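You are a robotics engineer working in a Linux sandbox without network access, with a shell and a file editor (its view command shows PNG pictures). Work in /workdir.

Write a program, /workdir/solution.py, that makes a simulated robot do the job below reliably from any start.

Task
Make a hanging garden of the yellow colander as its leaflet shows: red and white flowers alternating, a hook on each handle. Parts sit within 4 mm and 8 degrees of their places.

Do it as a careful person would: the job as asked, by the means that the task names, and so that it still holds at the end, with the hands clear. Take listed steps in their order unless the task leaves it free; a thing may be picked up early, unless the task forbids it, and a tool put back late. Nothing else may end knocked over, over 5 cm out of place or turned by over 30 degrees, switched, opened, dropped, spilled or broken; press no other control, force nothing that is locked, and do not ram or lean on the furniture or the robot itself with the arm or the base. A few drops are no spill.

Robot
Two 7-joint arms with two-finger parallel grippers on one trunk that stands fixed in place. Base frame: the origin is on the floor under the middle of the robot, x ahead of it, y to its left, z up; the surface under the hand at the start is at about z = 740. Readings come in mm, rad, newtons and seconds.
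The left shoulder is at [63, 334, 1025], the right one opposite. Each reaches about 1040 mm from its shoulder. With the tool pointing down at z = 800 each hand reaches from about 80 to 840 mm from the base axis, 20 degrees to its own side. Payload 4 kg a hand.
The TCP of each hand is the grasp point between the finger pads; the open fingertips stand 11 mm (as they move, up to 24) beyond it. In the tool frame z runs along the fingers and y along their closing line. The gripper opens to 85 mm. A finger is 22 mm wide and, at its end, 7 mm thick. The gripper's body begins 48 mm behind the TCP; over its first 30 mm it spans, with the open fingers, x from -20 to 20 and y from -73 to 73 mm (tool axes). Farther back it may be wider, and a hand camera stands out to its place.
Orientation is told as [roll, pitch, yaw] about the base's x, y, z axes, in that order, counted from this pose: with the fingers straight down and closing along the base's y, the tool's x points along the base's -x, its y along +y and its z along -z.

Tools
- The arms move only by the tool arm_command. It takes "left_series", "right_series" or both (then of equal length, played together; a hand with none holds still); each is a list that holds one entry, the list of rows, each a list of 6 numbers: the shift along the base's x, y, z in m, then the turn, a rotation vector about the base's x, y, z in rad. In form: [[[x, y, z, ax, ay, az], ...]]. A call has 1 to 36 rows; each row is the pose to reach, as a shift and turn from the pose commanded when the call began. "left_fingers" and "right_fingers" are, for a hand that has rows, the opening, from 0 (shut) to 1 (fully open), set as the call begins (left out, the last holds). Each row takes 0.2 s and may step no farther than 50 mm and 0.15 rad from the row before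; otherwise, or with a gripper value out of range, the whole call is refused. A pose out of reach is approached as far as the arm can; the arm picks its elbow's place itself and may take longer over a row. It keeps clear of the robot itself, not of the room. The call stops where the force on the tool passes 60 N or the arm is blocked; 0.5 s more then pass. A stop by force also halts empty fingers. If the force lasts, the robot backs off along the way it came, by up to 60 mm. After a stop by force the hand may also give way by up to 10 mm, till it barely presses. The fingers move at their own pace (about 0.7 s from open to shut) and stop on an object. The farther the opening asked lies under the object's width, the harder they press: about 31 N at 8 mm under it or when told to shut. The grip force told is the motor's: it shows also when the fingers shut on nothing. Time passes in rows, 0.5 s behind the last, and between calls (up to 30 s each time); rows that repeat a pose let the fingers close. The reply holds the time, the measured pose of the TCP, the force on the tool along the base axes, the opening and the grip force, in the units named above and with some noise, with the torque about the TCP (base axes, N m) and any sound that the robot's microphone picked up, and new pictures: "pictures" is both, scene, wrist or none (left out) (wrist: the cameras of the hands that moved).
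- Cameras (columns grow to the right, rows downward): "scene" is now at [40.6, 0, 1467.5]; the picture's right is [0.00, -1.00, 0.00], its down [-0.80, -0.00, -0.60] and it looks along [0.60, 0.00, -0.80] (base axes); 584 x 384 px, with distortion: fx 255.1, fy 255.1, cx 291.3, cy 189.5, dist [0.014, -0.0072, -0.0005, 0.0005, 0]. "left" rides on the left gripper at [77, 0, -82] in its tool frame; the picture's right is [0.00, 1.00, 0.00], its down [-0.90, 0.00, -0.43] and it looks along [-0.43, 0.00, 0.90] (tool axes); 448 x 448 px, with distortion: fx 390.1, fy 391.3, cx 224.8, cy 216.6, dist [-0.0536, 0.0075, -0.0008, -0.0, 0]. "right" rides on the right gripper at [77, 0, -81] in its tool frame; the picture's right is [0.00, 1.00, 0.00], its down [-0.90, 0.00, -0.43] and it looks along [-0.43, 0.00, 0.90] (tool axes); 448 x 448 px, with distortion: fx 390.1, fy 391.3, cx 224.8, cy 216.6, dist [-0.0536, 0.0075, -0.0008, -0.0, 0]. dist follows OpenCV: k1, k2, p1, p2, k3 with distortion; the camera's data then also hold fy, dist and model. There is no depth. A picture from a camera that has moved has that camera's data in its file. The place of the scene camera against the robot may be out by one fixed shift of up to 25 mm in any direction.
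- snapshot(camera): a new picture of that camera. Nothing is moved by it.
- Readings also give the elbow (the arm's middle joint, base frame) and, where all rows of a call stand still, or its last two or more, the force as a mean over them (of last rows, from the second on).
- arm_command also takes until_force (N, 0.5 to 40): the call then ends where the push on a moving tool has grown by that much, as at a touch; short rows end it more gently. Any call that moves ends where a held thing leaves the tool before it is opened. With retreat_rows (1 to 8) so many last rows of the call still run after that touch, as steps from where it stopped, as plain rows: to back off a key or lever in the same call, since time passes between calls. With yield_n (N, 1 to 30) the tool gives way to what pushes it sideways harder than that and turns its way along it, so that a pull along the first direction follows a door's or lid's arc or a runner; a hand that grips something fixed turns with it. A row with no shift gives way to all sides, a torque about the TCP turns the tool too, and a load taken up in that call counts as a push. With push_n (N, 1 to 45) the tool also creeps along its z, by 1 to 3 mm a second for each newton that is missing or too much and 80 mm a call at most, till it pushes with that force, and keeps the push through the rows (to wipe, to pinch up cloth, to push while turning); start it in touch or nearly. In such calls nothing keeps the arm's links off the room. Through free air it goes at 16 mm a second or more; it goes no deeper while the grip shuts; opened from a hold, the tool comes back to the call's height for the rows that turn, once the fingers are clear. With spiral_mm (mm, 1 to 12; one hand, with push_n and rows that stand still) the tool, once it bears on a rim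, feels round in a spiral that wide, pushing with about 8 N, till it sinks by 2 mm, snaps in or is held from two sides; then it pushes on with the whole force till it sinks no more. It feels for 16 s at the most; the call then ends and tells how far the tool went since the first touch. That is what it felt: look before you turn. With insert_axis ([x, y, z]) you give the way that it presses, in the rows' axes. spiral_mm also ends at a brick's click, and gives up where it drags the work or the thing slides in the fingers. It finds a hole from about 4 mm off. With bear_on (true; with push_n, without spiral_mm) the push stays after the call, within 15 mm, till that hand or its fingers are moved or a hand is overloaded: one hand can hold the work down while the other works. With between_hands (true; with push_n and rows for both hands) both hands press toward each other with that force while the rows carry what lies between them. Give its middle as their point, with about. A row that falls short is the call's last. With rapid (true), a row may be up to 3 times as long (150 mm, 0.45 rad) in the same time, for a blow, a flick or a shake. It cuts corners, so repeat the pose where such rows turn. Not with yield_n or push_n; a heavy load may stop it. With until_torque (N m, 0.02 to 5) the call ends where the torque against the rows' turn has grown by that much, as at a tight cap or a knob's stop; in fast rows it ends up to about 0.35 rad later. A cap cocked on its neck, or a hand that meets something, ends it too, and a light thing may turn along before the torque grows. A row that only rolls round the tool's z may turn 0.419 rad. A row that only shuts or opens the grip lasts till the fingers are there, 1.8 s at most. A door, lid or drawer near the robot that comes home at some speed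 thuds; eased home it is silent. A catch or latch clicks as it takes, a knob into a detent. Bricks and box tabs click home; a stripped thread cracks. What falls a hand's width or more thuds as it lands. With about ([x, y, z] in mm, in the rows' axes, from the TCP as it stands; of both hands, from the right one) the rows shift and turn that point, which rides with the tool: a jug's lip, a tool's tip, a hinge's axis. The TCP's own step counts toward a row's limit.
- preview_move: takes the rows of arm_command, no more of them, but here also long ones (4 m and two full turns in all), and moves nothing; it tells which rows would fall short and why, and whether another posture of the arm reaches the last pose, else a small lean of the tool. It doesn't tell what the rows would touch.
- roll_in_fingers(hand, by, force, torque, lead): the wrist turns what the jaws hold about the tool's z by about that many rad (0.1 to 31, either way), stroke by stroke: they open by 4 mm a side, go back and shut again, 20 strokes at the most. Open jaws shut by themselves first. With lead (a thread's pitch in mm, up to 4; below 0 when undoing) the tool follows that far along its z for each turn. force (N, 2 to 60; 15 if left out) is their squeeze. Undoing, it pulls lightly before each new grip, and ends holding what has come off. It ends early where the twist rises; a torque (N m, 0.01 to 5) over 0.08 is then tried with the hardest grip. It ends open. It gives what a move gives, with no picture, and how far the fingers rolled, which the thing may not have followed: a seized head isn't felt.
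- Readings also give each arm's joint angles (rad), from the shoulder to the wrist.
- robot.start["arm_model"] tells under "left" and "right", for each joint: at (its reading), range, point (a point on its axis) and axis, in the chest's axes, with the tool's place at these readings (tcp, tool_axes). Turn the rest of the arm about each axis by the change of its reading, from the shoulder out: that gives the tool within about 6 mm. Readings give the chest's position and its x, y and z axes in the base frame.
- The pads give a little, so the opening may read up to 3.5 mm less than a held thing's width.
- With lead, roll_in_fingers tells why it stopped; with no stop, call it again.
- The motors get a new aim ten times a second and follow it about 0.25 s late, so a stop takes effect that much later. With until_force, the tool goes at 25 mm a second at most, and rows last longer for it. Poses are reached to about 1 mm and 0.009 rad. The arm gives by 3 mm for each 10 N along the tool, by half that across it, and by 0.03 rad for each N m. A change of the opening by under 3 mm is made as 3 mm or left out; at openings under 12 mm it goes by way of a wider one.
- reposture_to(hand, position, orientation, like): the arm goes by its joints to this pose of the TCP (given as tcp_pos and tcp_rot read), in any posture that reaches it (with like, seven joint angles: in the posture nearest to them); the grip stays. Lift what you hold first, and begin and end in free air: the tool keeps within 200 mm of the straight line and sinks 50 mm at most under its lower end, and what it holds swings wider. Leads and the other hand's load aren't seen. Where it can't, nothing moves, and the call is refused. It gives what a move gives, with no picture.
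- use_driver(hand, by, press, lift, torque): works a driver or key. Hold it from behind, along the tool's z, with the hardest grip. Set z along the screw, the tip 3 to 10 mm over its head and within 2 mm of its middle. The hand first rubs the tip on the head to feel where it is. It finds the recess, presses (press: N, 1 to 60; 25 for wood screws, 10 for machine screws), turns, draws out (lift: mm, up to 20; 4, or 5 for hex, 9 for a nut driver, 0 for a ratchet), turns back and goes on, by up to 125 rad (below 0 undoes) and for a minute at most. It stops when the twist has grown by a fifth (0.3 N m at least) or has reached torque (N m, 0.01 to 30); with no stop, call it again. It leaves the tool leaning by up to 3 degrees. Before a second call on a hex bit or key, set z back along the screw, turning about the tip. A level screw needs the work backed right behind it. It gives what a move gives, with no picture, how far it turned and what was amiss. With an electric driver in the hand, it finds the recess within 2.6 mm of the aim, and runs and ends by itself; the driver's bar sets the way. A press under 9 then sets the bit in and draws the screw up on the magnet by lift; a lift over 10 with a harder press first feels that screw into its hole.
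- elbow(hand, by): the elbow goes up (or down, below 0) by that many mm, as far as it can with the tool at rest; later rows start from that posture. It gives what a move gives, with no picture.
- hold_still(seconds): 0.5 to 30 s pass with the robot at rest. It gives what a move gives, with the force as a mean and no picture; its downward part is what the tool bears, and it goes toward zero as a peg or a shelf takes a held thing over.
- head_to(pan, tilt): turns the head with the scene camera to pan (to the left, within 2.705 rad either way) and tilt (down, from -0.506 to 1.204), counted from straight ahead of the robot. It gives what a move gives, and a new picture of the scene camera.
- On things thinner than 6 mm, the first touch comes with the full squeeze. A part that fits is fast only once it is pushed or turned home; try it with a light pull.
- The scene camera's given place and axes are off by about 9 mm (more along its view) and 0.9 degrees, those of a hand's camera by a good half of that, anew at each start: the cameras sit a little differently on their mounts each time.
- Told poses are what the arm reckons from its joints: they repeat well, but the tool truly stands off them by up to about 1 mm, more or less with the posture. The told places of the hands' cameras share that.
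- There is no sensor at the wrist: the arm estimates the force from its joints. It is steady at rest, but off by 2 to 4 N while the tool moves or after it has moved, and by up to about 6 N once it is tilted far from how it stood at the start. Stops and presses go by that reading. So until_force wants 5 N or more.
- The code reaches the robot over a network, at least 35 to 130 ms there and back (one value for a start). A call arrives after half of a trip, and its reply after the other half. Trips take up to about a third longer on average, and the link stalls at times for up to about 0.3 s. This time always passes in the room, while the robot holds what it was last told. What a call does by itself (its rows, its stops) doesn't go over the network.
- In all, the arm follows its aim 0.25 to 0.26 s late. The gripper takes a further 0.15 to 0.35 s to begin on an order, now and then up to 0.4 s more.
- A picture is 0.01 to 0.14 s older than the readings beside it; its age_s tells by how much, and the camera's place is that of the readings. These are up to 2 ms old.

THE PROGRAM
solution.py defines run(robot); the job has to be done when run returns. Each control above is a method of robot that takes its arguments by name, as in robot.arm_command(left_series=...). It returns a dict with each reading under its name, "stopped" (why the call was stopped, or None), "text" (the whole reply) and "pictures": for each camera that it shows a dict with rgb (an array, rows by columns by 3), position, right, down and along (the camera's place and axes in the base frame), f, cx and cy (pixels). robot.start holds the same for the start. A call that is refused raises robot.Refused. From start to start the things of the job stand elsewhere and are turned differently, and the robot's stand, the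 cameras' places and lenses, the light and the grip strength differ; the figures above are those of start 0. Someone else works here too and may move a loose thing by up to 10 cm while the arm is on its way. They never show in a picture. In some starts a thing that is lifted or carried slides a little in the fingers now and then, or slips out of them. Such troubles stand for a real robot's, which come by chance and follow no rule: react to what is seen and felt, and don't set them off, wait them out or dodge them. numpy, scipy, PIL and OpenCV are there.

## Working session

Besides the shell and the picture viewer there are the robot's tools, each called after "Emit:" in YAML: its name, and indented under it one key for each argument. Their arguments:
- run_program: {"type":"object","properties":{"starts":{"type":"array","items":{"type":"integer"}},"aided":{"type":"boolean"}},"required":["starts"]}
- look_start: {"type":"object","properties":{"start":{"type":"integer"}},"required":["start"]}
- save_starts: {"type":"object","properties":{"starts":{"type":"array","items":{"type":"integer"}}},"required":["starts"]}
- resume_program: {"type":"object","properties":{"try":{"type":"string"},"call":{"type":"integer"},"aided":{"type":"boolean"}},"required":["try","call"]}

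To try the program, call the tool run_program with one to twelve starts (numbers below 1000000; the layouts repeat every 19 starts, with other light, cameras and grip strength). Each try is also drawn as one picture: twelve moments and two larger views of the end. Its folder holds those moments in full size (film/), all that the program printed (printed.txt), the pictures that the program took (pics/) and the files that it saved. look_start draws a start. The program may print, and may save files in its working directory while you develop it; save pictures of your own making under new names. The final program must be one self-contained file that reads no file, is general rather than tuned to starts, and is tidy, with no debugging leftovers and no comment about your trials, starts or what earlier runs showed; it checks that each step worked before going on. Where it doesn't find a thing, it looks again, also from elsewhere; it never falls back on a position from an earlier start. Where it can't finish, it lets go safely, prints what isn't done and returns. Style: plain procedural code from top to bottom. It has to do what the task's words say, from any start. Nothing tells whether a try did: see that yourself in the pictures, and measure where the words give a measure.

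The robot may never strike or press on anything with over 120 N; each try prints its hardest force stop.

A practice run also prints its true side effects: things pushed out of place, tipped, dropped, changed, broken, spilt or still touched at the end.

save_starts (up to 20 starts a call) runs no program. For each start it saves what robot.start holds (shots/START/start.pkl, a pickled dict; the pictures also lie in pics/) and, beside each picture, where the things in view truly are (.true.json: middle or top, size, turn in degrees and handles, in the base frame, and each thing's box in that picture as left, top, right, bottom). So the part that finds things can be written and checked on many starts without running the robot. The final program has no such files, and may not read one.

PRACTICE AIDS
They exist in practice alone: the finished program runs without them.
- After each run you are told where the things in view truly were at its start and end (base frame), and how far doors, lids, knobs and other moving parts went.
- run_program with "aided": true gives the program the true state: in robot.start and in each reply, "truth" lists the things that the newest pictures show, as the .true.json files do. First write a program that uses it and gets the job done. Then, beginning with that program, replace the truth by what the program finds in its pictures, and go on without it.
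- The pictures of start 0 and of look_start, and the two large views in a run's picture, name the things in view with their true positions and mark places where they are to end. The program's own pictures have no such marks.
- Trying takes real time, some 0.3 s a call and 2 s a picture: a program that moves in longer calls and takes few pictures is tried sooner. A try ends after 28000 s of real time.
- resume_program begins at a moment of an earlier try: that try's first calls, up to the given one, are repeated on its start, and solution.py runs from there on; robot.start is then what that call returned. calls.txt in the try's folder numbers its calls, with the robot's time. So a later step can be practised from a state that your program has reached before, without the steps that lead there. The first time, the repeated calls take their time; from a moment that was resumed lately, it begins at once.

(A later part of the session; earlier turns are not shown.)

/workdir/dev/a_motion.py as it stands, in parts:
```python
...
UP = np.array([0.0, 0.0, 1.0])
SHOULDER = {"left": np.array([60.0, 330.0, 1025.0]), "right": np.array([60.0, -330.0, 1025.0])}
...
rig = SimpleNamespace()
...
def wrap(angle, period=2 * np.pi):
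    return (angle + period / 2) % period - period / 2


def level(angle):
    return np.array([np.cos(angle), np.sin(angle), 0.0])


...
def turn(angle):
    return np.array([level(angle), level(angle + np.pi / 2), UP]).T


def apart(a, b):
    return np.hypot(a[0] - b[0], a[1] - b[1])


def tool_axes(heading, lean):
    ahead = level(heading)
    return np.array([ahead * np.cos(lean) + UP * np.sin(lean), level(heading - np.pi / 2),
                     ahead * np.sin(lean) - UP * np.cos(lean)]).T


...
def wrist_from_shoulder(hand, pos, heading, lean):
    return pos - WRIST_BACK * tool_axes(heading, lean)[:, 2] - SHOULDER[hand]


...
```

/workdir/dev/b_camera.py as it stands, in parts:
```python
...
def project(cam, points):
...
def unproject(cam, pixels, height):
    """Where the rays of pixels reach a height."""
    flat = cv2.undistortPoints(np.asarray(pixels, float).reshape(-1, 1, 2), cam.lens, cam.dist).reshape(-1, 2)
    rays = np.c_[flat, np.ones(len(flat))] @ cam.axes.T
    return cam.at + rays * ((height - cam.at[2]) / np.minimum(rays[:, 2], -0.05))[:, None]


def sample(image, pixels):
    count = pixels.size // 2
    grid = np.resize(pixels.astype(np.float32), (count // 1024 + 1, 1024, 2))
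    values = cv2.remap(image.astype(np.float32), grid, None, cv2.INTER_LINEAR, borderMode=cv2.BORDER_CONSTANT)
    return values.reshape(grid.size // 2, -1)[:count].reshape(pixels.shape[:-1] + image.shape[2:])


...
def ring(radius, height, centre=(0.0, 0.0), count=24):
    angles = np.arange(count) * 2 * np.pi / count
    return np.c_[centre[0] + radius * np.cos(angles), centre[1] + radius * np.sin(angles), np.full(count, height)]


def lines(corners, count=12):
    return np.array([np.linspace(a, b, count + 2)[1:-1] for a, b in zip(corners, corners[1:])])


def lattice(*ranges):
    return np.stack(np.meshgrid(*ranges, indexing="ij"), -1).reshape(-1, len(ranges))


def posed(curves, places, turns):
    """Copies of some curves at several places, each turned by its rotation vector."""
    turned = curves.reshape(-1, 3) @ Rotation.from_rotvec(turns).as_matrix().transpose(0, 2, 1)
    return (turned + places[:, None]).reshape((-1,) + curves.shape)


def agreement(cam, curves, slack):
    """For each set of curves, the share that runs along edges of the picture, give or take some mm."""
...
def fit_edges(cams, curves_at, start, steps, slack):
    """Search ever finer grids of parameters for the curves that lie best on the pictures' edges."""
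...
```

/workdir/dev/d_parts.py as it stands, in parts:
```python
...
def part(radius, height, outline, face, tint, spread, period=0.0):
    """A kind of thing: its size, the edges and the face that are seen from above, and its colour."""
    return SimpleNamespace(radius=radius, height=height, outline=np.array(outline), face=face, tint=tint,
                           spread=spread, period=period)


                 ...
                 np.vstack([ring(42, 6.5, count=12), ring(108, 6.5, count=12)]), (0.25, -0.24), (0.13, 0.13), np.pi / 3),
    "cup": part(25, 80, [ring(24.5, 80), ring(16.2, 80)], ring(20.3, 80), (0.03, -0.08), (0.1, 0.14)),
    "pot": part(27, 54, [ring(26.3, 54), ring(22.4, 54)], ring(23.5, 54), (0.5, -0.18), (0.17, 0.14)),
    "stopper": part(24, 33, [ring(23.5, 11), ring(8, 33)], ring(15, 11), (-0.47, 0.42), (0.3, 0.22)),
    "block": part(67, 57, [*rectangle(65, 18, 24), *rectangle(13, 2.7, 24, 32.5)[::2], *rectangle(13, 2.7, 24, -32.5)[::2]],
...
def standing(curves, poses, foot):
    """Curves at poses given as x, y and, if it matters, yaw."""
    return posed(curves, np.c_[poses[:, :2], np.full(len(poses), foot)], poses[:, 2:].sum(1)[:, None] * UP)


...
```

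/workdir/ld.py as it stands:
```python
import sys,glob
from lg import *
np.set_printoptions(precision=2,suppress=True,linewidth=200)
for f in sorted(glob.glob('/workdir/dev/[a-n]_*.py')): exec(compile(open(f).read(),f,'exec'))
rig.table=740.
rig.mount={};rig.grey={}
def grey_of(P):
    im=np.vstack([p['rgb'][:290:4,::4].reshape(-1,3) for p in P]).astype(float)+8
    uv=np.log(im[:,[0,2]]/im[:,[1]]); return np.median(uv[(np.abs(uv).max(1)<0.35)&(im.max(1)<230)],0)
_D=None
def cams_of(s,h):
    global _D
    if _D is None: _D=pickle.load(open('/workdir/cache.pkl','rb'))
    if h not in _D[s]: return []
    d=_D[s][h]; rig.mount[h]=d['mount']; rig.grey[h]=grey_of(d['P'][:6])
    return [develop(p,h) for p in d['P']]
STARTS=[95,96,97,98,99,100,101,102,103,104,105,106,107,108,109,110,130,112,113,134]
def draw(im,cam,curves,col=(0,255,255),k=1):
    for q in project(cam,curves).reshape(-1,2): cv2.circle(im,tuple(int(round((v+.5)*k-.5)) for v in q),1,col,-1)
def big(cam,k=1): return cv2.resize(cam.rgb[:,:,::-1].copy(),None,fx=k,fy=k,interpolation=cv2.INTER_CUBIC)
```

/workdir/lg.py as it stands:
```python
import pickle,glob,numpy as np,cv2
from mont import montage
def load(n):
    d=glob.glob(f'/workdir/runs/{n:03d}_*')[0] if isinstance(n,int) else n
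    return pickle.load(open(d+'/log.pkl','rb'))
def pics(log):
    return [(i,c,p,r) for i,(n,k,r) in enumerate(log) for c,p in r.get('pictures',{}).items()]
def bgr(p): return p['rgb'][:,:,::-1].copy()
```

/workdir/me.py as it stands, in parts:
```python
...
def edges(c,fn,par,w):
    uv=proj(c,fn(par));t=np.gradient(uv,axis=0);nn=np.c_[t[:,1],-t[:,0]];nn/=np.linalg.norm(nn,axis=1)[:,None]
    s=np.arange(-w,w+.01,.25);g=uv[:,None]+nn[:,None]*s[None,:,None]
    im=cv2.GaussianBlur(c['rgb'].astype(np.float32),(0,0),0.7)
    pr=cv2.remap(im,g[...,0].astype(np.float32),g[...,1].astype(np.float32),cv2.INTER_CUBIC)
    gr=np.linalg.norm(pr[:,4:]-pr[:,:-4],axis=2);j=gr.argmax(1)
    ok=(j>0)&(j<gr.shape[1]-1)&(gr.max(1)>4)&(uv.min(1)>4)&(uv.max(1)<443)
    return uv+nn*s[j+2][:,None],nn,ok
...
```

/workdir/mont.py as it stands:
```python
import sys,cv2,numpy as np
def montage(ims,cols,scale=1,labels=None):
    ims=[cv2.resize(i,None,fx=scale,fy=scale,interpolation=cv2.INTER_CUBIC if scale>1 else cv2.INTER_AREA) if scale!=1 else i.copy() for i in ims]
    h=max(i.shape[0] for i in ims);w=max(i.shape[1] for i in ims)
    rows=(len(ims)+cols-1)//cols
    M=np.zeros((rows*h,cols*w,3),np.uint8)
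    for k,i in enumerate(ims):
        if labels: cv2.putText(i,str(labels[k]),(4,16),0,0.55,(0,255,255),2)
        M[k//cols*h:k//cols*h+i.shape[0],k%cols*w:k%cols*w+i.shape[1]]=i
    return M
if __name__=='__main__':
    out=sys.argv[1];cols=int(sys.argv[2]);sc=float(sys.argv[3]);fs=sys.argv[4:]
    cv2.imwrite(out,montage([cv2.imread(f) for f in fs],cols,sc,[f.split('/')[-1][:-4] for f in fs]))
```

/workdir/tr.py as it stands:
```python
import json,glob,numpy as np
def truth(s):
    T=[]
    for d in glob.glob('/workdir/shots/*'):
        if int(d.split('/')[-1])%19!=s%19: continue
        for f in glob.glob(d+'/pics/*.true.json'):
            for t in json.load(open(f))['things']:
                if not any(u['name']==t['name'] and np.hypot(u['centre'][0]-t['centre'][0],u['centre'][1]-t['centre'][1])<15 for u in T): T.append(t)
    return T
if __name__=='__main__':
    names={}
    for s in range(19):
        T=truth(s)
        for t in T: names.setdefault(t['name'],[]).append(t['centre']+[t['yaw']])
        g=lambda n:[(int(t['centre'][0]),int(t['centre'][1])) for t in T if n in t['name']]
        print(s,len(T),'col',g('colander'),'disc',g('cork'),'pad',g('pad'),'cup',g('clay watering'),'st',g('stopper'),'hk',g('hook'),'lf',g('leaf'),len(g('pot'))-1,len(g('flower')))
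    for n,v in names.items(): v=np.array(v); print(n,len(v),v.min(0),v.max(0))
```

```bash
cd /workdir; cat > t3.py <<'E'
from ld import *
from tr import truth
res=pickle.load(open('res.pkl','rb'))
rs=[r for r in res if r[3]=='pot' and r[7]<8 and r[6]>.45][::14][:15]
ims=[];lab=[];last=None;k=7
for r in rs:
    if last!=r[:2]: C=cams_of(r[0],r[1]);last=r[:2];T=truth(r[0])
    cam=C[r[2]];im=cam.rgb[:,:,::-1].copy()
    e=np.linalg.norm(cam.edges,axis=2)
    im[e>0]=(im[e>0]*.5+np.array([127,60,0])*e[e>0,None]).astype(np.uint8)
    im=cv2.resize(im,None,fx=k,fy=k,interpolation=cv2.INTER_NEAREST)
    t=min([np.array(t['centre'][:2]) for t in T if 'little clay' in t['name']],key=lambda t:apart(t,r[4]))
    draw(im,cam,standing(PARTS[r[3]].outline,np.array([r[4][:2]]),740.),k=k)
    draw(im,cam,standing(PARTS[r[3]].outline,np.array([t]),740.),(0,255,0),k=k)
    im=cv2.copyMakeBorder(im,400,400,400,400,0);u=(project(cam,r[4]+50*UP)*k).astype(int)+400
    ims.append(im[u[1]-190:u[1]+190,u[0]-190:u[0]+190]);lab.append(f'{r[0]} {r[1][0]}{r[2]} {r[3][:3]} {r[6]:.2f} {r[7]:.0f}')
cv2.imwrite('v/a.png',montage(ims,5,1,lab))
E
python - < t3.py
```

```text
(no output)
```

View /workdir/v/a.png

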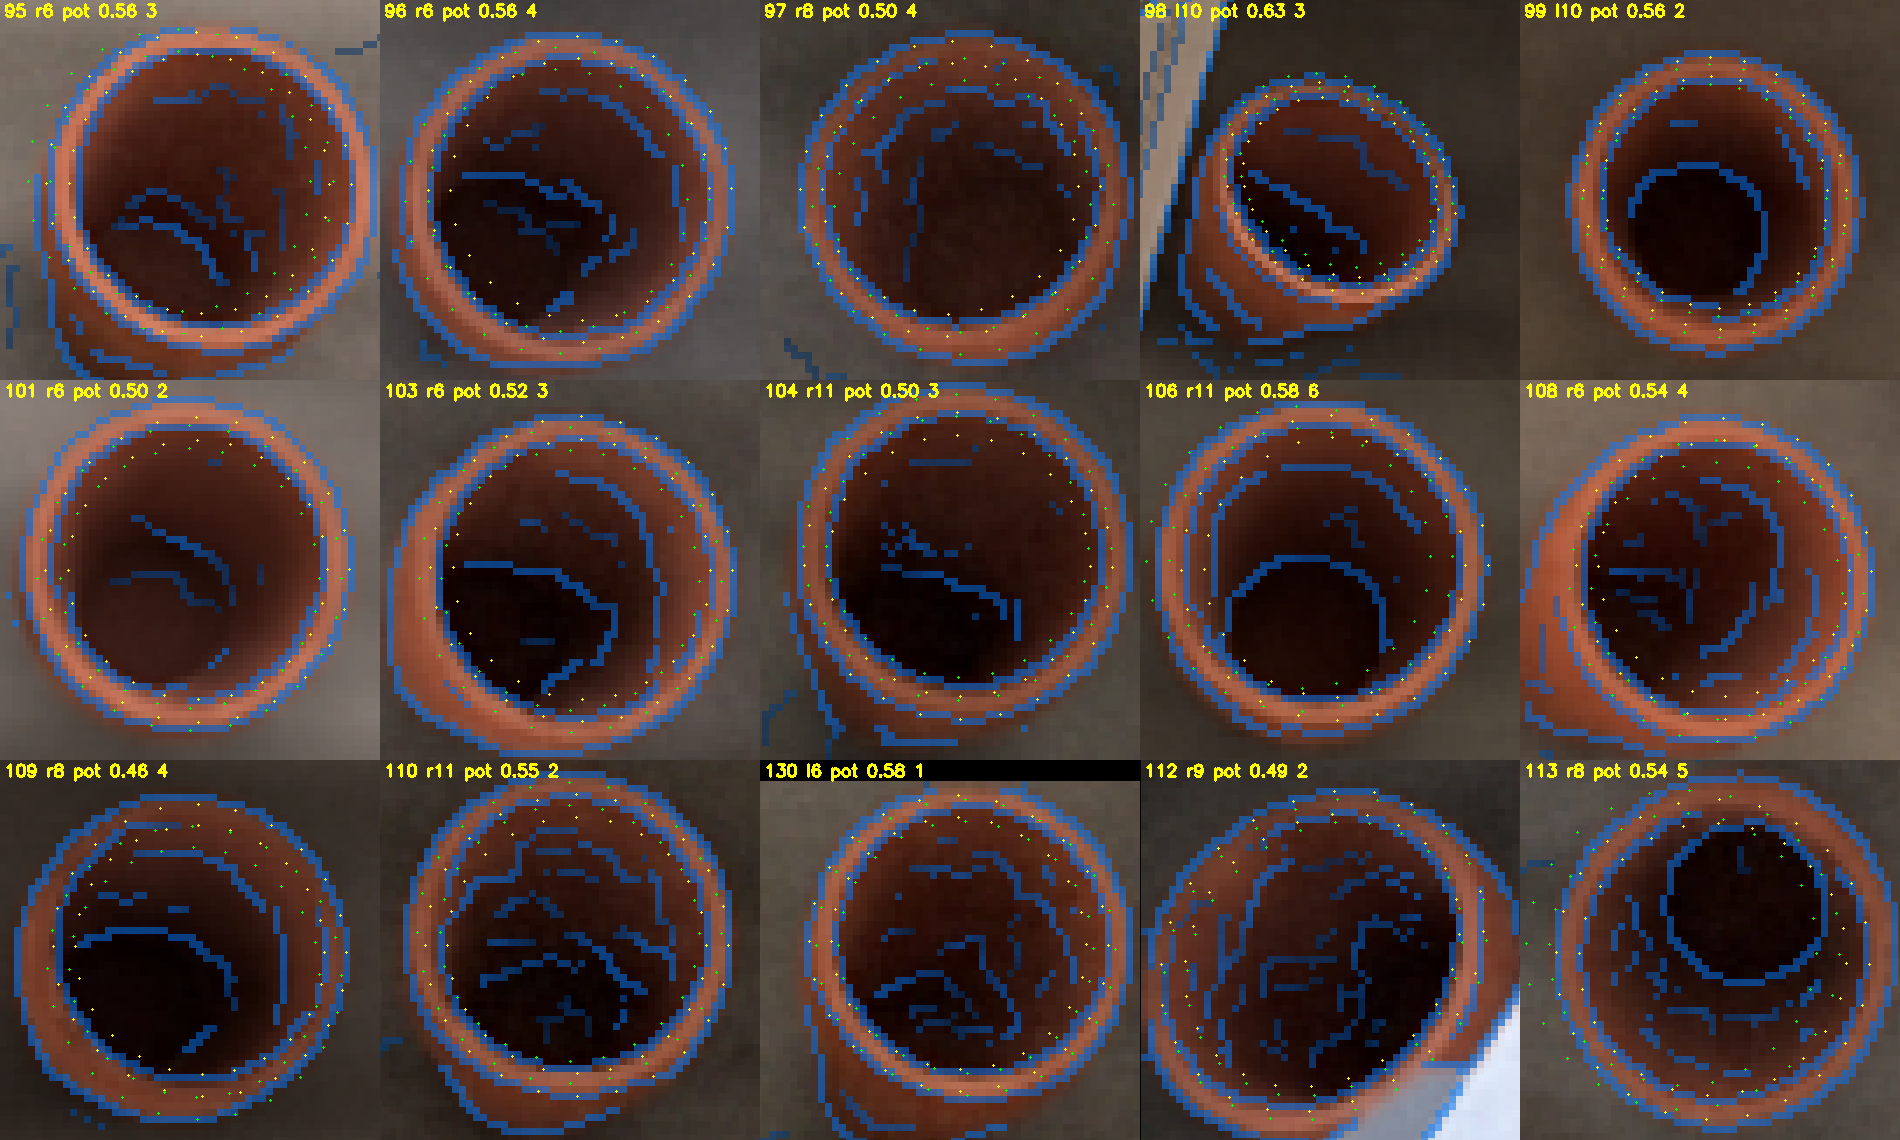

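```bash
cd /workdir; cat > t4.py <<'E'
from ld import *
from tr import truth
res=pickle.load(open('res.pkl','rb'))
V={'pot':((28,54),(23.8,54)),'pad':((27,20),),'stopper':((23.5,11),(8,33)),'cup':((24.5,80),(16.2,80)),'disc':((114.7,6.5),(26,22),(20.7,22))}
NAMES={'pad':'drain pad','disc':'cork','cup':'watering cup','pot':'little clay pot','stopper':'stopper','block':'zzz'}
out={};last=None
for r in res:
    if r[3] not in V or r[7]>13: continue
    if last!=r[:2]: C=cams_of(r[0],r[1]);last=r[:2];T=truth(r[0])
    cam=C[r[2]];u=project(cam,r[4]+40*UP)
    if not(40<u[0]<408 and 40<u[1]<400) or (u[1]>240 and abs(u[0]-224)>90): continue
    t=min([np.array(t['centre'][:2]) for t in T if NAMES[r[3]] in t['name']],key=lambda t:apart(t,r[4]))
    v=V[r[3]]
    def at(p): return np.array([[ring(a+q[2+i],740+z,q[:2],32) for i,(a,z) in enumerate(v)] for q in p])
    if r[3]=='disc': continue
    p,s=fit_edges([cam],at,[*r[4][:2]]+[0]*len(v),[1.5,1.5]+[.5]*len(v),1.)
    out.setdefault(r[3],[]).append((apart(p,t),s,*(p[:2]-t),*p[2:]))
for k,v in out.items(): v=np.array(v);print(k,len(v),np.percentile(v[:,0],[50,90,100]),np.percentile(v[:,1],[0,10,50]),np.median(v[:,2:],0),v[:,2:].std(0))
E
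python - < t4.py
```

```text
pot 164 [1.92 4.45 8.45] [0.58 0.65 0.77] [ 0.63 -0.08  0.41 -0.22] [1.75 1.95 0.28 0.35]
pad 20 [1.52 2.91 3.46] [0.7  0.76 0.81] [-0.86 -0.56  0.14] [1.29 1.08 0.31]
cup 27 [1.71 3.01 7.25] [0.69 0.72 0.79] [-0.   -0.68  0.61 -0.69] [1.89 1.   0.23 0.19]
stopper 30 [1.48 2.36 4.19] [0.5  0.58 0.62] [ 0.1  -0.03 -0.16 -0.36] [1.17 1.37 0.1  1.16]
```

```bash
cd /workdir; python - <<'E'
import re
s=open('dev/d_parts.py').read()
s=s.replace('[ring(24.5, 80), ring(16.2, 80)]','[ring(25, 80), ring(15.8, 80)]').replace('part(27, 54, [ring(26.3, 54), ring(22.4, 54)], ring(23.5, 54)','part(28, 54, [ring(28.2, 54), ring(23.7, 54)], ring(25, 54)').replace('ring(23.5, 11), ring(8, 33)','ring(23.3, 11), ring(7.8, 33)')
open('dev/d_parts.py','w').write(s)
E
cat > t3.py <<'E'
from ld import *
from tr import truth
ims=[];lab=[];k=4
for s in STARTS[::2]:
    C=cams_of(s,'right');T=[t for t in truth(s) if 'flower' in t['name']]
    n=0
    for t in sorted(T,key=lambda t:t['name'])[::-1][:2]+sorted(T,key=lambda t:t['name'])[:1]:
        at=np.array([*t['centre'][:2],740.])
        cam=min(C[6:],key=lambda c:np.linalg.norm(project(c,at+80*UP)-[224,190]))
        im=big(cam,k);draw(im,cam,np.array([ring(24,70),ring(1,88)])+at,k=k)
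        im=cv2.copyMakeBorder(im,400,400,400,400,0);u=(project(cam,at+70*UP)*k).astype(int)+400
        ims.append(im[u[1]-130:u[1]+130,u[0]-130:u[0]+130]);lab.append(f'{s} {t["name"][:3]}')
cv2.imwrite('v/a.png',montage(ims,6,1,lab))
E
python - < t3.py
```

```text
(no output)
```

View /workdir/v/a.png

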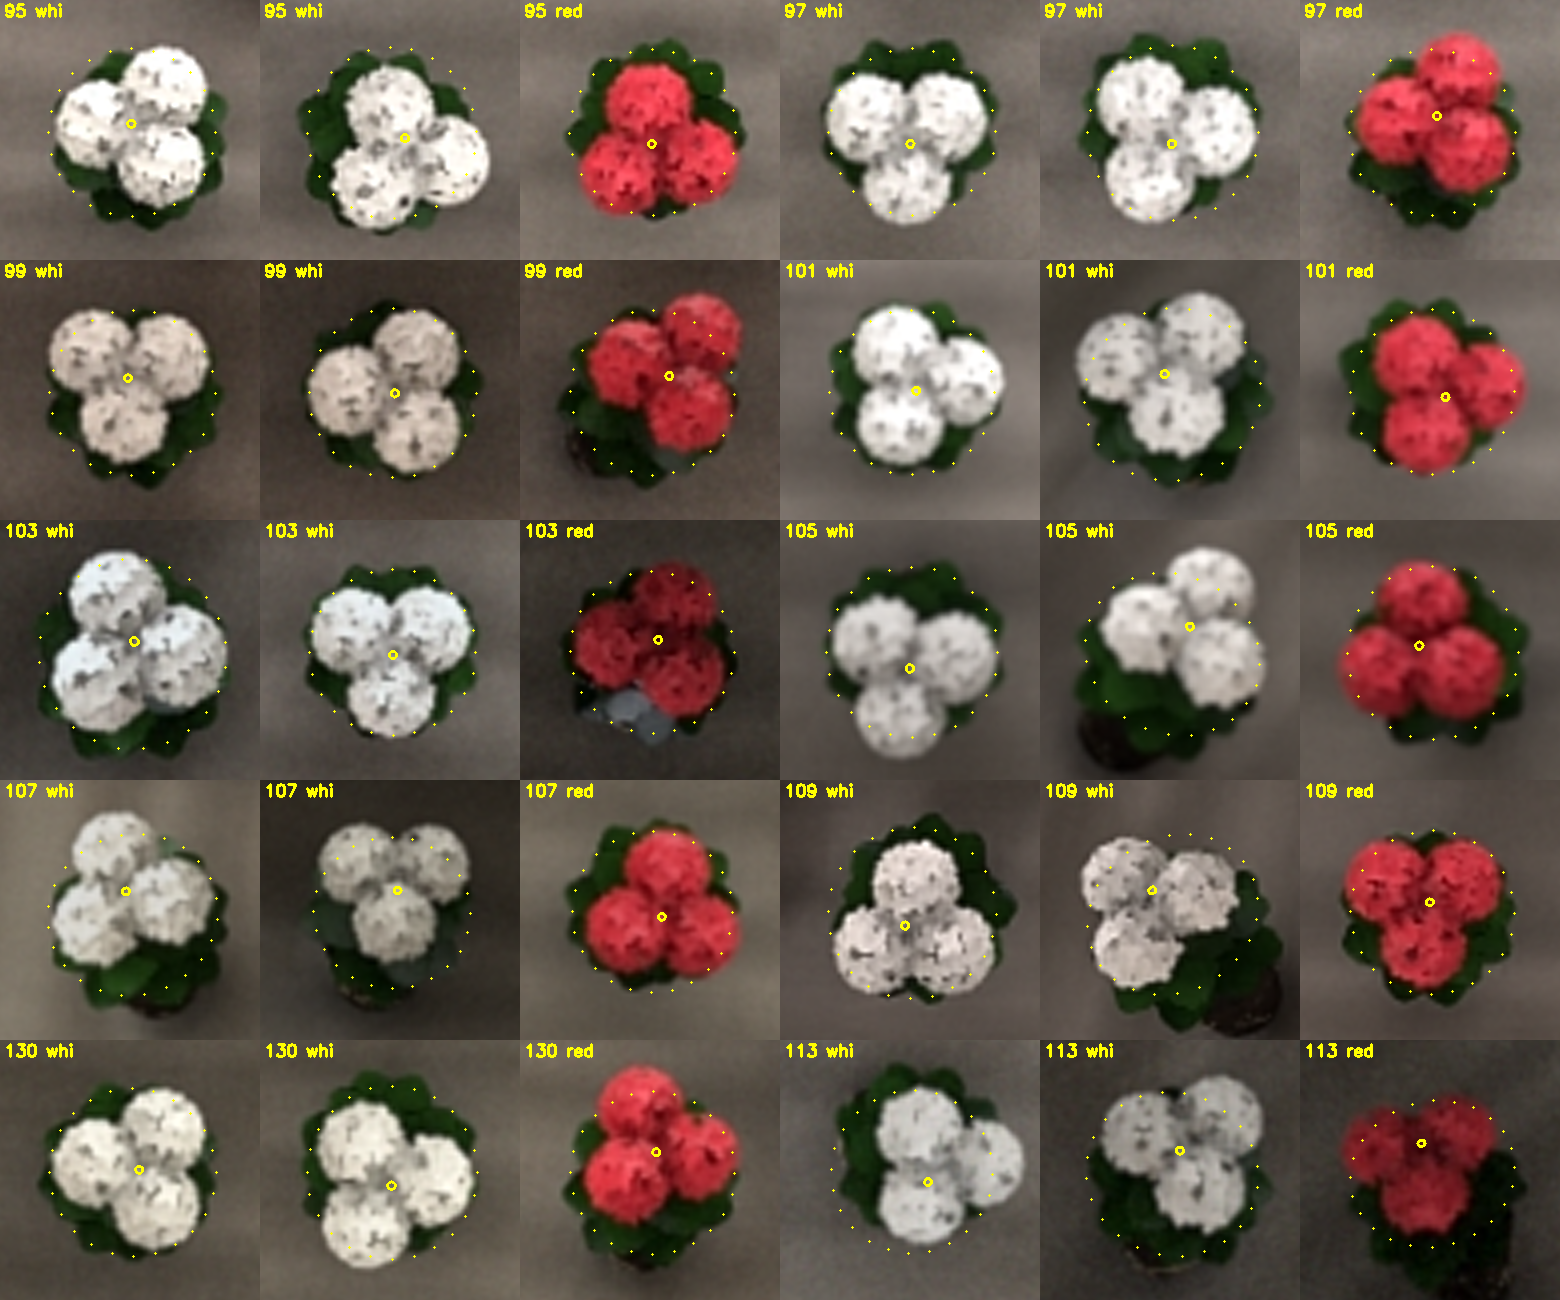

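```bash
cd /workdir; cat > t4.py <<'E'
from ld import *
from tr import truth
def tre(d,r,z):
    a=np.linspace(-1.75,1.75,24)
    arc=np.c_[d+r*np.cos(a),r*np.sin(a),np.full(24,z)]
    return np.array([arc@turn(k*2*np.pi/3).T for k in range(3)])
out=[]
for s in STARTS:
    C=cams_of(s,'right');T=[t for t in truth(s) if 'flower' in t['name']]
    for t in T:
        at=np.array([*t['centre'][:2],740.])
        cs=[c for c in C[6:] if np.linalg.norm(project(c,at+80*UP)-[224,170])<160]
        if len(cs)<2: continue
        best=max((fit_edges(cs,lambda p:standing(tre(12.3,11.5,86),p,740.),[*at[:2],y],[1,1,.15],1.) for y in (0,.7,1.4)),key=lambda b:b[1])[0]
        p,sc=fit_edges(cs,lambda P:np.array([tre(*q[2:])@turn(best[2]).T+[*q[:2],740] for q in P]),[*best[:2],12.3,11.5,86],[1,1,.5,.5,2],.7)
        out.append([*(p[:2]-at[:2]),*p[2:],sc,wrap(np.degrees(best[2])-t['yaw'],120)])
    if len(out)>24: break
out=np.array(out);print(out);print(np.median(out,0))
E
python - < t4.py
```

```text
[[-2.14 -3.4  11.8  12.08 86.    0.53 18.61]
 [ 0.94 -2.3  11.72 12.3  88.11  0.44 21.29]
 [-0.85  0.38 11.81 11.57 92.08  0.7  19.24]
 [-2.55  0.43 11.34 12.22 94.08  0.73 19.19]
 [ 0.77 -0.54 11.65 12.15 89.39  0.67 19.98]
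 [-1.49  1.49 11.37 11.85 92.37  0.47 22.21]
 [ 5.07 -3.03 12.04 12.26 77.92  0.54 22.17]
 [ 2.   -2.08 11.8  12.28 84.41  0.79 20.21]
 [-0.16  2.27 11.45 12.19 94.08  0.59 20.23]
 [-0.91 -1.85 11.68 12.12 88.98  0.52 20.23]
 [ 0.2  -1.06 12.23 11.65 84.73  0.49 19.61]
 [ 0.26  0.59 11.58 12.22 88.2   0.75 20.51]
 [ 1.   -0.17 11.94 12.07 85.17  0.71 20.57]
 [-2.43  3.27 11.32 11.83 92.64  0.49 21.8 ]
 [ 0.52  0.25 11.94 11.93 87.23  0.7  18.81]
 [ 0.86  2.49 11.3  11.92 92.26  0.7  21.69]
 [-5.22  4.4  11.05 12.12 91.04  0.38 19.96]
 [ 5.22 -3.22 11.38 12.29 89.73  0.45 20.78]]
[ 0.23  0.04 11.66 12.12 89.19  0.56 20.23]
```

```bash
cd /workdir; python - <<'E'
from lg import *
log=load(7); P=pics(log)[3:]
cv2.imwrite('v/a.png',montage([bgr(p) for i,c,p,r in P[:35]],7,.62,[f'{i} {c}' for i,c,p,r in P[:35]]))
m=log[0][2]['arm_model']
print([j['range'] for j in m['left']['joints']] if 'joints' in m['left'] else m['left'])
E
```

```text
{'at': [0.59236, 0.14242, -0.04852, 1.38946, 0.00663, 1.60919, 2.50106], 'range': [[-3.05433, 3.05433], [-2.19911, 2.19911], [-3.05433, 3.05433], [0.03491, 2.53073], [-3.05433, 3.05433], [-2.04204, 2.04204], [-3.05433, 3.05433]], 'point': [[60.0, 330.0, -128.4], [63.0, 334.5, 0.0], [91.3, 323.1, 208.3], [112.3, 301.3, 416.5], [275.5, 171.8, 424.8], [360.3, 108.4, 428.9], [360.3, 108.2, 261.5]], 'axis': [[0.0, 0.0, -1.0], [0.5583, 0.8297, 0.0], [0.1177, -0.0792, 0.9899], [0.5975, 0.8019, -0.0069], [0.8014, -0.5968, 0.0392], [0.5973, 0.8021, -0.0002], [0.0005, -0.0006, -1.0]], 'slides': [False, False, False, False, False, False, False], 'tcp': [360.4, 108.1, 119.4], 'tool_axes': [[-1.0, -0.0004, -0.0005], [-0.0004, 1.0, -0.0006], [0.0005, -0.0006, -1.0]]}
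```

View /workdir/v/a.png

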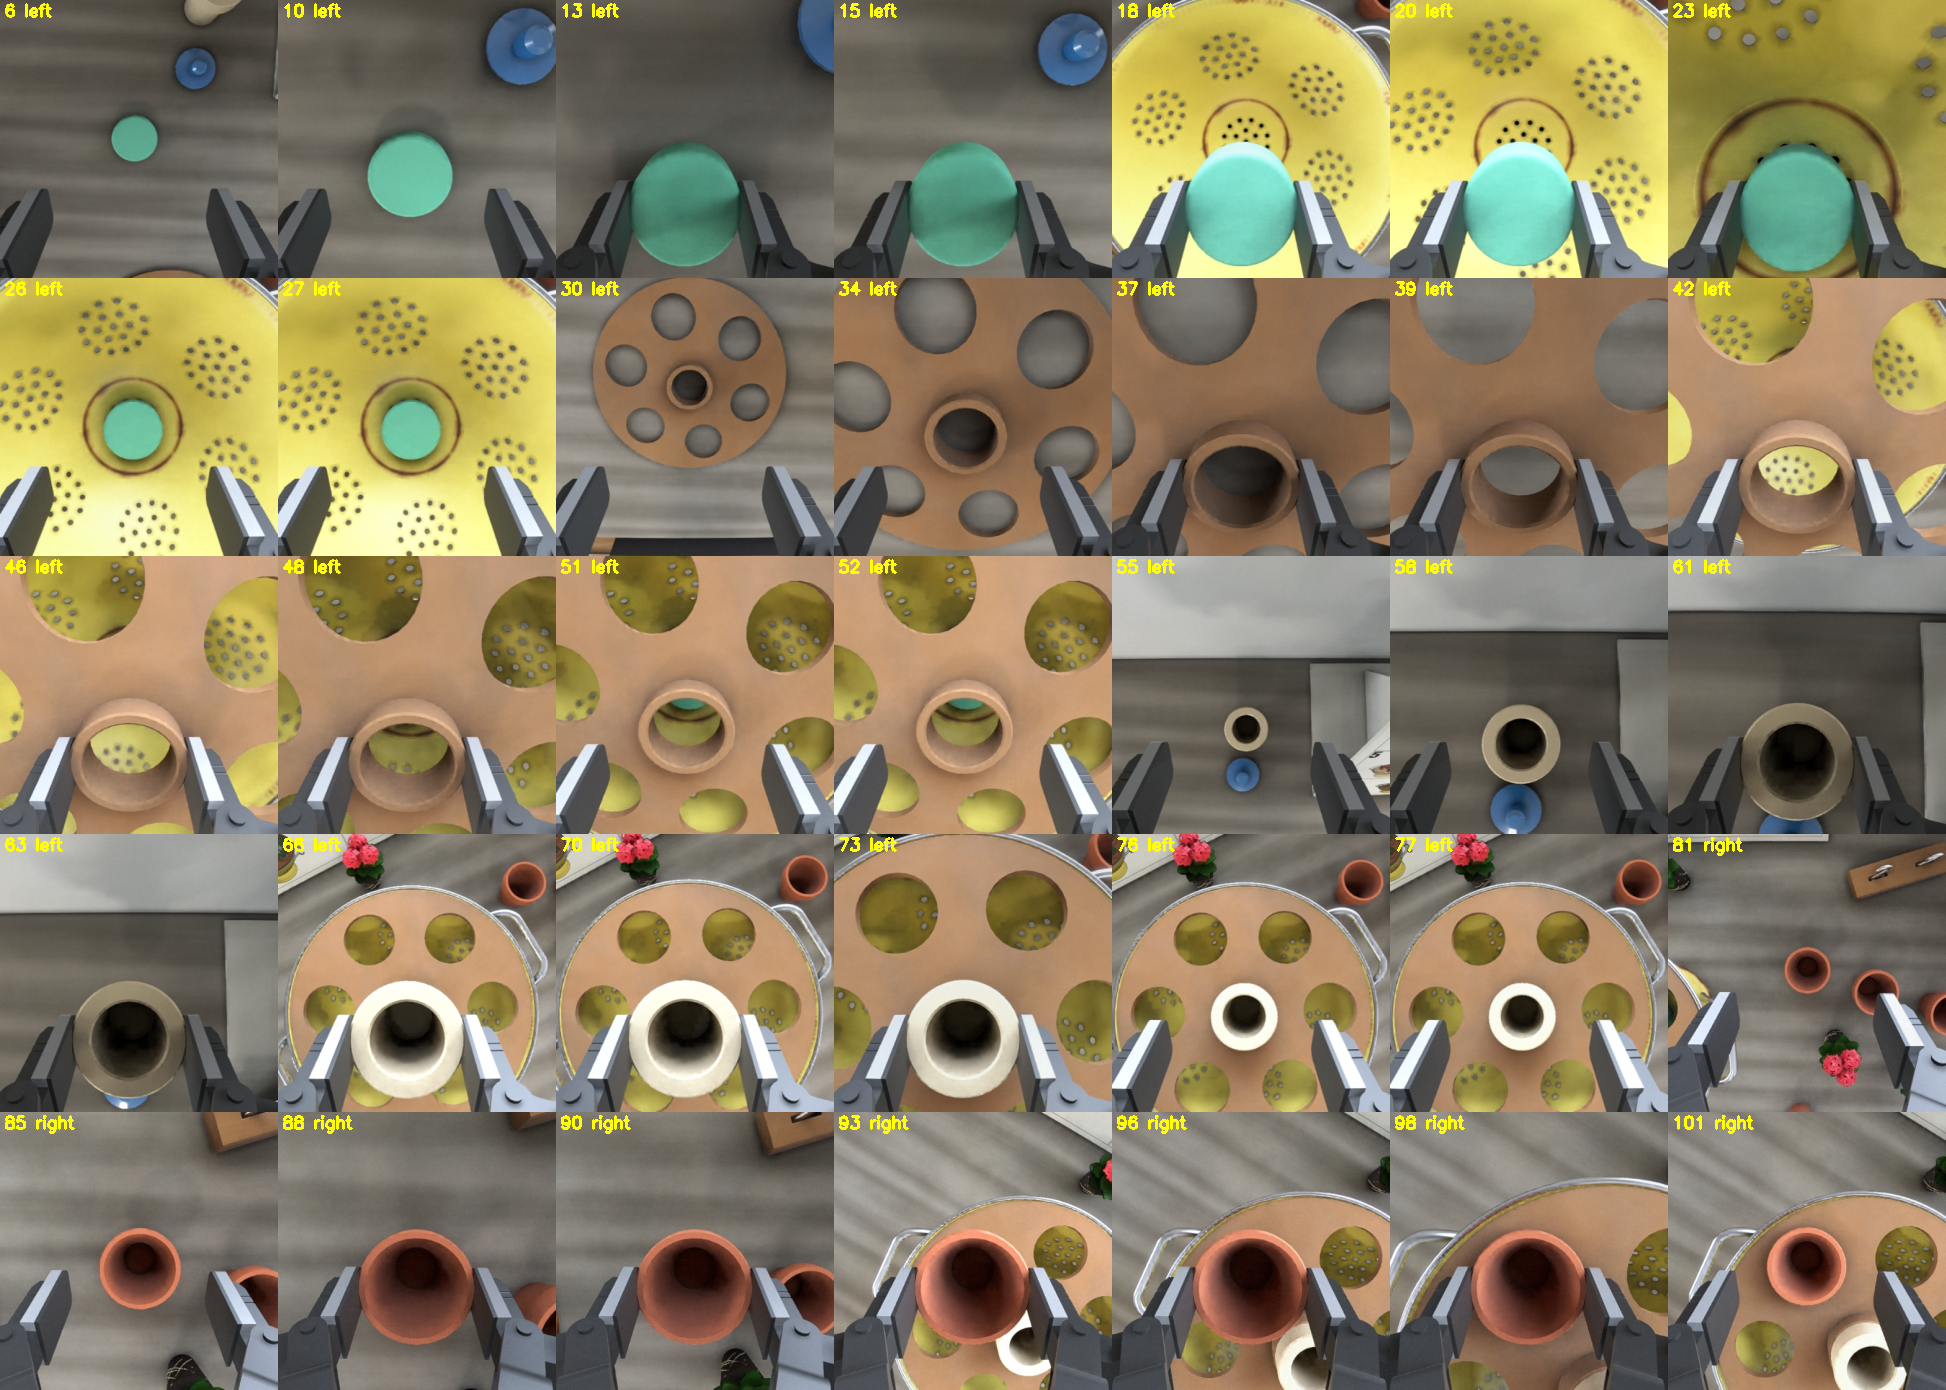

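```bash
cd /workdir; cat > dev/d_parts.py <<'E'

# ---------------------------------------------------------------- the parts, and finding them

def rectangle(half_length, half_width, height, middle=0.0):
    return lines(np.array([(middle + x * half_length, y * half_width, height)
                           for x, y in ((1, 1), (-1, 1), (-1, -1), (1, -1), (1, 1))]), 24)


def thrice(points):
    return np.array([points @ turn(k * 2 * np.pi / 3).T for k in range(3)])


# Seen from above, a part has an outline of edges and a face of its tint, maybe beside darker spots.
# It is gripped at the height "grip" with the fingertips no lower than "low"; "jaws" are its width,
# the opening to come with and the opening to ask for. Its foot ends "seat" over the table.
HOLES = np.array([77.5 * level(np.pi / 6 + k * np.pi / 3) for k in range(6)])
FLOWER = dict(radius=25, height=96, period=2 * np.pi / 3, least=0.33, outline=thrice(ring(12.1, 87, (11.7, 0), 42)[np.r_[-12:12]]),
              face=thrice(ring(6, 90, (12, 0), 8)).reshape(-1, 3), grip=70, low=55, jaws=(38, 62, 38), seat=94)
PARTS = {kind: SimpleNamespace(**{"period": 0.0, "dark": None, **fields}) for kind, fields in {
    "pad": dict(radius=27, height=20, outline=np.array([ring(27, 20)]), least=0.45, face=ring(17, 20),
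                tint=(-0.61, -0.10), spread=(0.3, 0.22), grip=13, low=3, jaws=(54, 72, 47), seat=32),
    "disc": dict(radius=115, height=22, period=np.pi / 3, least=0.4,
                 outline=np.array([ring(114.7, 6.5), ring(26, 22), ring(20.7, 22)] + [ring(24.5, 6.5, hole) for hole in HOLES]),
                 face=np.vstack([ring(42, 6.5, count=12), ring(108, 6.5, count=12)]), tint=(0.25, -0.24),
                 spread=(0.13, 0.13), grip=18, low=9, jaws=(52, 72, 44), seat=124),
    "cup": dict(radius=25, height=80, outline=np.array([ring(25, 80), ring(15.8, 80)]), least=0.52, face=ring(20.3, 80),
                dark=ring(9, 80, count=8), tint=(0.03, -0.08), spread=(0.1, 0.14), grip=72, low=60, jaws=(49, 68, 41), seat=84),
    "pot": dict(radius=28, height=54, outline=np.array([ring(28.2, 54), ring(23.7, 54)]), least=0.45, face=ring(25, 54),
                tint=(0.5, -0.18), spread=(0.17, 0.14), grip=51, low=41, jaws=(55, 72, 46), seat=90),
    "red": dict(FLOWER, tint=(1.15, 0.26), spread=(0.45, 0.3)),
    "white": dict(FLOWER, tint=(-0.03, 0.04), spread=(0.14, 0.16), dark=thrice(ring(2, 74, (-20, 0), 3)).reshape(-1, 3)),
    "stopper": dict(radius=24, height=33, outline=np.array([ring(23.3, 11), ring(7.8, 33)]), least=0.38, face=ring(15, 11),
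                    tint=(-0.47, 0.42), spread=(0.3, 0.22), grip=25, low=14, jaws=(16, 40, 8), seat=155),
    "block": dict(radius=67, height=57, period=np.pi, least=0.38, face=lattice(np.linspace(-55, 55, 8), [-11, 11], [24]),
                  outline=np.vstack([rectangle(65, 18, 24), rectangle(13, 2.7, 24, 32.5)[::2], rectangle(13, 2.7, 24, -32.5)[::2]]),
                  tint=(0.32, -0.36), spread=(0.17, 0.17)),
}.items()}


def coloured(cam, kind):
    return (np.abs(cam.tint - PARTS[kind].tint) < PARTS[kind].spread).all(2)


def leafy(cam):
    return (cam.tint[..., 0] < -0.2) & (cam.tint[..., 1] < -0.3)


def standing(curves, poses, foot):
    """Curves at poses given as x, y and, where it matters, yaw."""
    return posed(curves, np.c_[poses[:, :2], np.full(len(poses), foot)], poses[:, 2:].sum(1)[:, None] * UP)


def find_upright(kind, cam, foot):
    """Things of a kind that stand at a height, picked by the tint of their face and fitted by their edges."""
    shape, mask = PARTS[kind], coloured(cam, kind)
    if kind == "white":
        reach = np.ones((int(26000 / (cam.at[2] - foot - 60)) | 1, 1))
        mask &= cv2.dilate(cv2.dilate(cv2.erode(leafy(cam).astype(np.uint8), None), reach), reach.T) > 0
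    cell = 6.0 if shape.radius > 50 else 3.0
    spots = unproject(cam, np.vstack([np.argwhere(mask)[::5, ::-1], [[224, 224]]]), foot + shape.face[0, 2])[:, :2]
    spots = np.unique(np.round(spots[np.linalg.norm(spots - cam.at[:2], axis=1) < 900] / cell), axis=0) * cell
    poses = np.vstack([np.c_[spots - (turn(yaw) @ shape.face[0])[:2], np.full(len(spots), yaw)]
                       for yaw in np.arange(0, shape.period + 0.01, 0.8 / cell)])[:, :3 if shape.period else 2]

    def mean_at(image, points):
        return sample(image, project(cam, standing(points, poses, foot))).mean(1) if len(poses) else np.zeros(0)

    poses = poses[mean_at(mask, shape.face[1::5]) > 0.5]
    poses = poses[mean_at(mask, shape.face) > 0.7]
    if shape.dark is not None:
        poses = poses[mean_at(cam.bright, shape.face) > 1.3 * mean_at(cam.bright, shape.dark)]
    found = []
    scores = agreement(cam, standing(shape.outline, poses, foot), cell / 2) if len(poses) else []
    while len(poses) and scores.max() > 0.45 * shape.least:
        pose, score = fit_edges([cam], lambda p: standing(shape.outline, p, foot), poses[scores.argmax()],
                                [cell / 2, cell / 2, 0.3 / cell][:poses.shape[1]], cell / 3)
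        if score > LOW * shape.least:
            found.append(SimpleNamespace(kind=kind, at=np.array([*pose[:2], foot]), yaw=pose[2:].sum(), score=score))
        others = np.linalg.norm(poses[:, :2] - poses[scores.argmax(), :2], axis=1) > 1.5 * shape.radius
        poses, scores = poses[others], scores[others]
    return found
LOW=1


def leaflet_points(across, heights):
    """Points on the leaflet's sloping board, from the middle of its foot."""
    return np.stack(np.broadcast_arrays(0.56 * np.asarray(heights), across, heights), -1)


def find_leaflet(cams):
    """Place and yaw of the leaflet's stand, or None."""
    corners = leaflet_points([-211, -211, 0, 211, 211, 0, -211], [0, 266, 266, 266, 0, 0, 0])
    curves = np.vstack([lines(corners), lines(leaflet_points(0, [10, 240]))]
                       + [lines(leaflet_points([-202, 0, 202], height)) for height in (85, 163, 240)])
    poses = lattice(np.arange(640, 900, 8), np.arange(-400, 500, 12), np.arange(-0.3, 0.31, 0.05))
    scores = agreement(cams[0], standing(curves[:, ::2], poses, rig.table), 4)
    starts = poses[np.argsort(-scores)[:60:4]]
    pose, score = max((fit_edges(cams, lambda p: standing(curves, p, rig.table), start, [3, 5, 0.02], 2.5)
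                       for start in starts), key=lambda fit: fit[1])
    return pose, score
E
cat > t2.py <<'E'
from ld import *
from tr import truth
import time,ld
ld.LOW=0.6
NAMES={'pad':'drain pad','disc':'cork','cup':'watering cup','pot':'little clay pot','stopper':'stopper','block':'zzz','red':'red fl','white':'white fl'}
res=[];LF={}
t0=time.time()
for s in STARTS:
    T=truth(s)
    for h in ('right','left'):
        C=cams_of(s,h)
        for i,cam in enumerate(C):
            if i<6: continue
            for k in NAMES:
                for f in find_upright(k,cam,740.):
                    d=[np.hypot(*(np.array(t['centre'][:2])-f.at[:2])) for t in T if NAMES[k] in t['name']]
                    res.append((s,h,i,k,f.at,f.yaw,f.score,min(d+[999])))
        if h=='left' and C: t1=time.time();LF[s]=find_leaflet([C[10]]);print(s,LF[s],round(time.time()-t1,1),[t['centre'] for t in T if 'leaf' in t['name']])
print(time.time()-t0)
pickle.dump(res,open('res.pkl','wb'));pickle.dump(LF,open('lf.pkl','wb'))
for k in NAMES:
    good=np.array([r[6] for r in res if r[3]==k and r[7]<8]);bad=np.array([r[6] for r in res if r[3]==k and r[7]>=8])
    err=np.array([r[7] for r in res if r[3]==k and r[7]<8])
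    print(k,len(good),np.percentile(good,[0,5,25,50,100]) if len(good) else '','err',np.percentile(err,[50,95,100]) if len(good) else '','other',len(bad),np.histogram(bad,np.arange(0,1,.1))[0])
E
python - < t2.py
```

```text
95 (array([797.73,  -6.46,   0.01]), np.float64(0.5769234376820453)) 1.4 []
97 (array([781.38,  48.54,   0.04]), np.float64(0.5460480474362667)) 1.2 []
98 (array([803.91,  39.  ,  -0.01]), np.float64(0.5334062403626458)) 1.3 []
99 (array([802.41, 149.93,   0.  ]), np.float64(0.4985786810410538)) 1.2 []
100 (array([806.76, -64.56,  -0.  ]), np.float64(0.5777223496850481)) 1.3 []
101 (array([805.78,  47.76,   0.02]), np.float64(0.5308871507590811)) 1.3 []
103 (array([803.76,  50.99,  -0.01]), np.float64(0.5789097818684703)) 1.1 []
104 (array([ 785.91, -134.21,    0.03]), np.float64(0.48967680176951317)) 1.2 []
105 (array([ 807.28, -116.42,    0.01]), np.float64(0.43895477737383826)) 1.2 []
106 (array([801.27,  49.68,  -0.  ]), np.float64(0.5115561095646154)) 1.1 []
107 (array([777.65, -86.78,  -0.06]), np.float64(0.502428248248905)) 1.1 []
108 (array([783.03, -32.25,   0.07]), np.float64(0.5270134668493021)) 1.1 []
109 (array([779.12,  -2.69,   0.08]), np.float64(0.4247314308539616)) 1.2 []
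110 (array([763.09, -57.39,   0.09]), np.float64(0.45985205718544253)) 1.1 []
130 (array([782.15, 163.4 ,   0.08]), np.float64(0.5121809396419135)) 1.2 []
112 (array([803.5 , -49.07,  -0.02]), np.float64(0.5060803114107864)) 1.2 []
113 (array([802.22, -51.07,   0.01]), np.float64(0.565827446609573)) 1.1 []
134 (array([798.24,  16.5 ,  -0.  ]), np.float64(0.5849773916422296)) 1.1 []
119.13239097595215
pad 51 [0.42 0.54 0.69 0.77 0.86] err [1.85 3.48 4.68] other 4 [0 0 0 2 1 0 0 1 0]
disc 38 [0.44 0.5  0.68 0.73 0.81] err [1.34 3.25 5.94] other 0 [0 0 0 0 0 0 0 0 0]
cup 43 [0.59 0.66 0.7  0.74 0.84] err [1.53 3.59 7.51] other 24 [ 0  0  0 24  0  0  0  0  0]
pot 269 [0.32 0.45 0.64 0.73 0.86] err [2.05 5.36 7.82] other 57 [ 0  0  1  5  3  4 12 26  6]
stopper 58 [0.26 0.33 0.52 0.56 0.71] err [1.49 3.74 7.69] other 6 [0 0 5 1 0 0 0 0 0]
block 0  err  other 77 [ 0  0 42  1  6 17 10  1  0]
red 141 [0.36 0.47 0.67 0.72 0.81] err [1.65 4.68 7.8 ] other 2 [0 0 0 0 0 1 1 0 0]
white 77 [0.23 0.43 0.72 0.76 0.84] err [1.73 5.95 7.31] other 115 [ 0  1 60  6  6  3  8 22  9]
```

```bash
cd /workdir; cat > t5.py <<'E'
from ld import *
from tr import truth
res=pickle.load(open('res.pkl','rb'))
from collections import Counter
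W={}
for s in STARTS:
    L=[]
    for r in res:
        if r[0]!=s or r[6]<max(PARTS[r[3]].least,0.4 if r[3] in('white','red') else 0): continue
        L=[o for o in L if apart(o[4],r[4])>0.7*(min(PARTS[o[3]].radius,30)+min(PARTS[r[3]].radius,30))]+[r]
    W[s]=L
    c=Counter(o[3] for o in L)
    b=[o for o in L if o[3]=='block']
    print(s,s%19,[c[k] for k in PARTS],[(o[4][:2].round(),round(np.degrees(o[5]))) for o in b],'maxerr',max(o[7] for o in L if o[7]<20).round(1))
pickle.dump(W,open('world.pkl','wb'))
rig.table=740.
for s,L in W.items():
    for o in L:
        if o[3]!='block': continue
        out=[]
        for sd in (1,-1):
            p=o[4]+sd*32.5*level(o[5])+53*UP
            best=min((np.linalg.norm(wrist_from_shoulder(h,p-20*tool_axes(hd,l)[:,2],hd,l)),h[0],round(np.degrees(hd)),l) for h in SHOULDER for hd in (o[5],o[5]-np.pi) for l in (0,.15,.3,.45,.6))
            out.append((round(best[0]),*best[1:],round(min(np.linalg.norm(wrist_from_shoulder(h,p+20*UP,0,0)) for h in SHOULDER))))
        print(s%19,out)
E
python - < t5.py
```

```text
95 0 [1, 1, 1, 6, 3, 3, 1, 0] [] maxerr 5.5
96 1 [0, 0, 0, 6, 3, 3, 1, 1] [(array([ 754., -326.]), 87)] maxerr 3.4
97 2 [1, 1, 1, 6, 3, 3, 1, 0] [] maxerr 3.8
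98 3 [1, 1, 1, 6, 3, 3, 1, 1] [(array([ 761., -240.]), 82)] maxerr 3.7
99 4 [1, 1, 1, 6, 3, 3, 1, 1] [(array([ 753., -166.]), 85)] maxerr 2.4
100 5 [1, 1, 1, 6, 3, 3, 1, 1] [(array([ 754., -291.]), 96)] maxerr 4.3
101 6 [1, 1, 1, 6, 3, 3, 1, 0] [] maxerr 3.0
102 7 [0, 0, 0, 6, 3, 3, 1, 1] [(array([ 722., -298.]), 76)] maxerr 1.9
103 8 [1, 1, 1, 6, 3, 3, 1, 1] [(array([ 726., -250.]), 77)] maxerr 3.6
104 9 [1, 1, 1, 6, 3, 3, 1, 1] [(array([ 731., -390.]), 85)] maxerr 10.9
105 10 [1, 1, 1, 6, 3, 3, 1, 1] [(array([ 725., -315.]), 77)] maxerr 3.1
106 11 [1, 1, 1, 6, 3, 3, 1, 1] [(array([ 702., -160.]), 97)] maxerr 4.7
107 12 [1, 1, 1, 6, 3, 3, 1, 0] [] maxerr 4.7
108 13 [1, 1, 1, 6, 3, 3, 1, 1] [(array([ 761., -348.]), 90)] maxerr 4.6
109 14 [1, 1, 1, 6, 3, 3, 1, 1] [(array([ 759., -312.]), 84)] maxerr 5.9
110 15 [1, 1, 1, 6, 3, 3, 1, 1] [(array([ 779., -351.]), 88)] maxerr 2.3
130 16 [1, 1, 1, 6, 3, 3, 1, 1] [(array([ 845., -149.]), 113)] maxerr 3.5
112 17 [1, 1, 1, 6, 3, 3, 1, 1] [(array([ 756., -333.]), 79)] maxerr 4.1
113 18 [1, 1, 1, 6, 3, 3, 1, 1] [(array([ 737., -308.]), 97)] maxerr 9.9
134 1 [1, 1, 1, 6, 3, 3, 1, 0] [] maxerr 3.1
1 [(698, 'r', 87, 0.3, 703), (700, 'r', -93, 0, 700)]
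3 [(682, 'r', 82, 0.6, 723), (682, 'r', 82, 0.6, 706)]
4 [(682, 'r', 85, 0.6, 730), (679, 'r', 85, 0.6, 710)]
5 [(701, 'r', -84, 0, 701), (700, 'r', -84, 0.3, 704)]
7 [(637, 'r', 76, 0.6, 680), (636, 'r', 76, 0.6, 661)]
8 [(636, 'r', 77, 0.6, 689), (631, 'r', 77, 0.6, 667)]
9 [(681, 'r', 85, 0.15, 681), (681, 'r', -95, 0.15, 682)]
10 [(646, 'r', 77, 0.6, 681), (648, 'r', 77, 0.45, 665)]
11 [(662, 'r', 97, 0.45, 677), (665, 'r', 97, 0.3, 668)]
13 [(708, 'r', -90, 0, 708), (707, 'r', -90, 0.3, 710)]
14 [(697, 'r', 84, 0.45, 710), (700, 'r', 84, 0.3, 702)]
15 [(725, 'r', 88, 0.15, 727), (726, 'r', -92, 0.15, 726)]
16 [(752, 'l', -67, 0.6, 806), (793, 'r', -67, 0.6, 818)]
17 [(685, 'r', 79, 0.6, 709), (688, 'r', 79, 0.45, 697)]
18 [(682, 'r', -83, 0.15, 683), (680, 'r', -83, 0.3, 688)]
```

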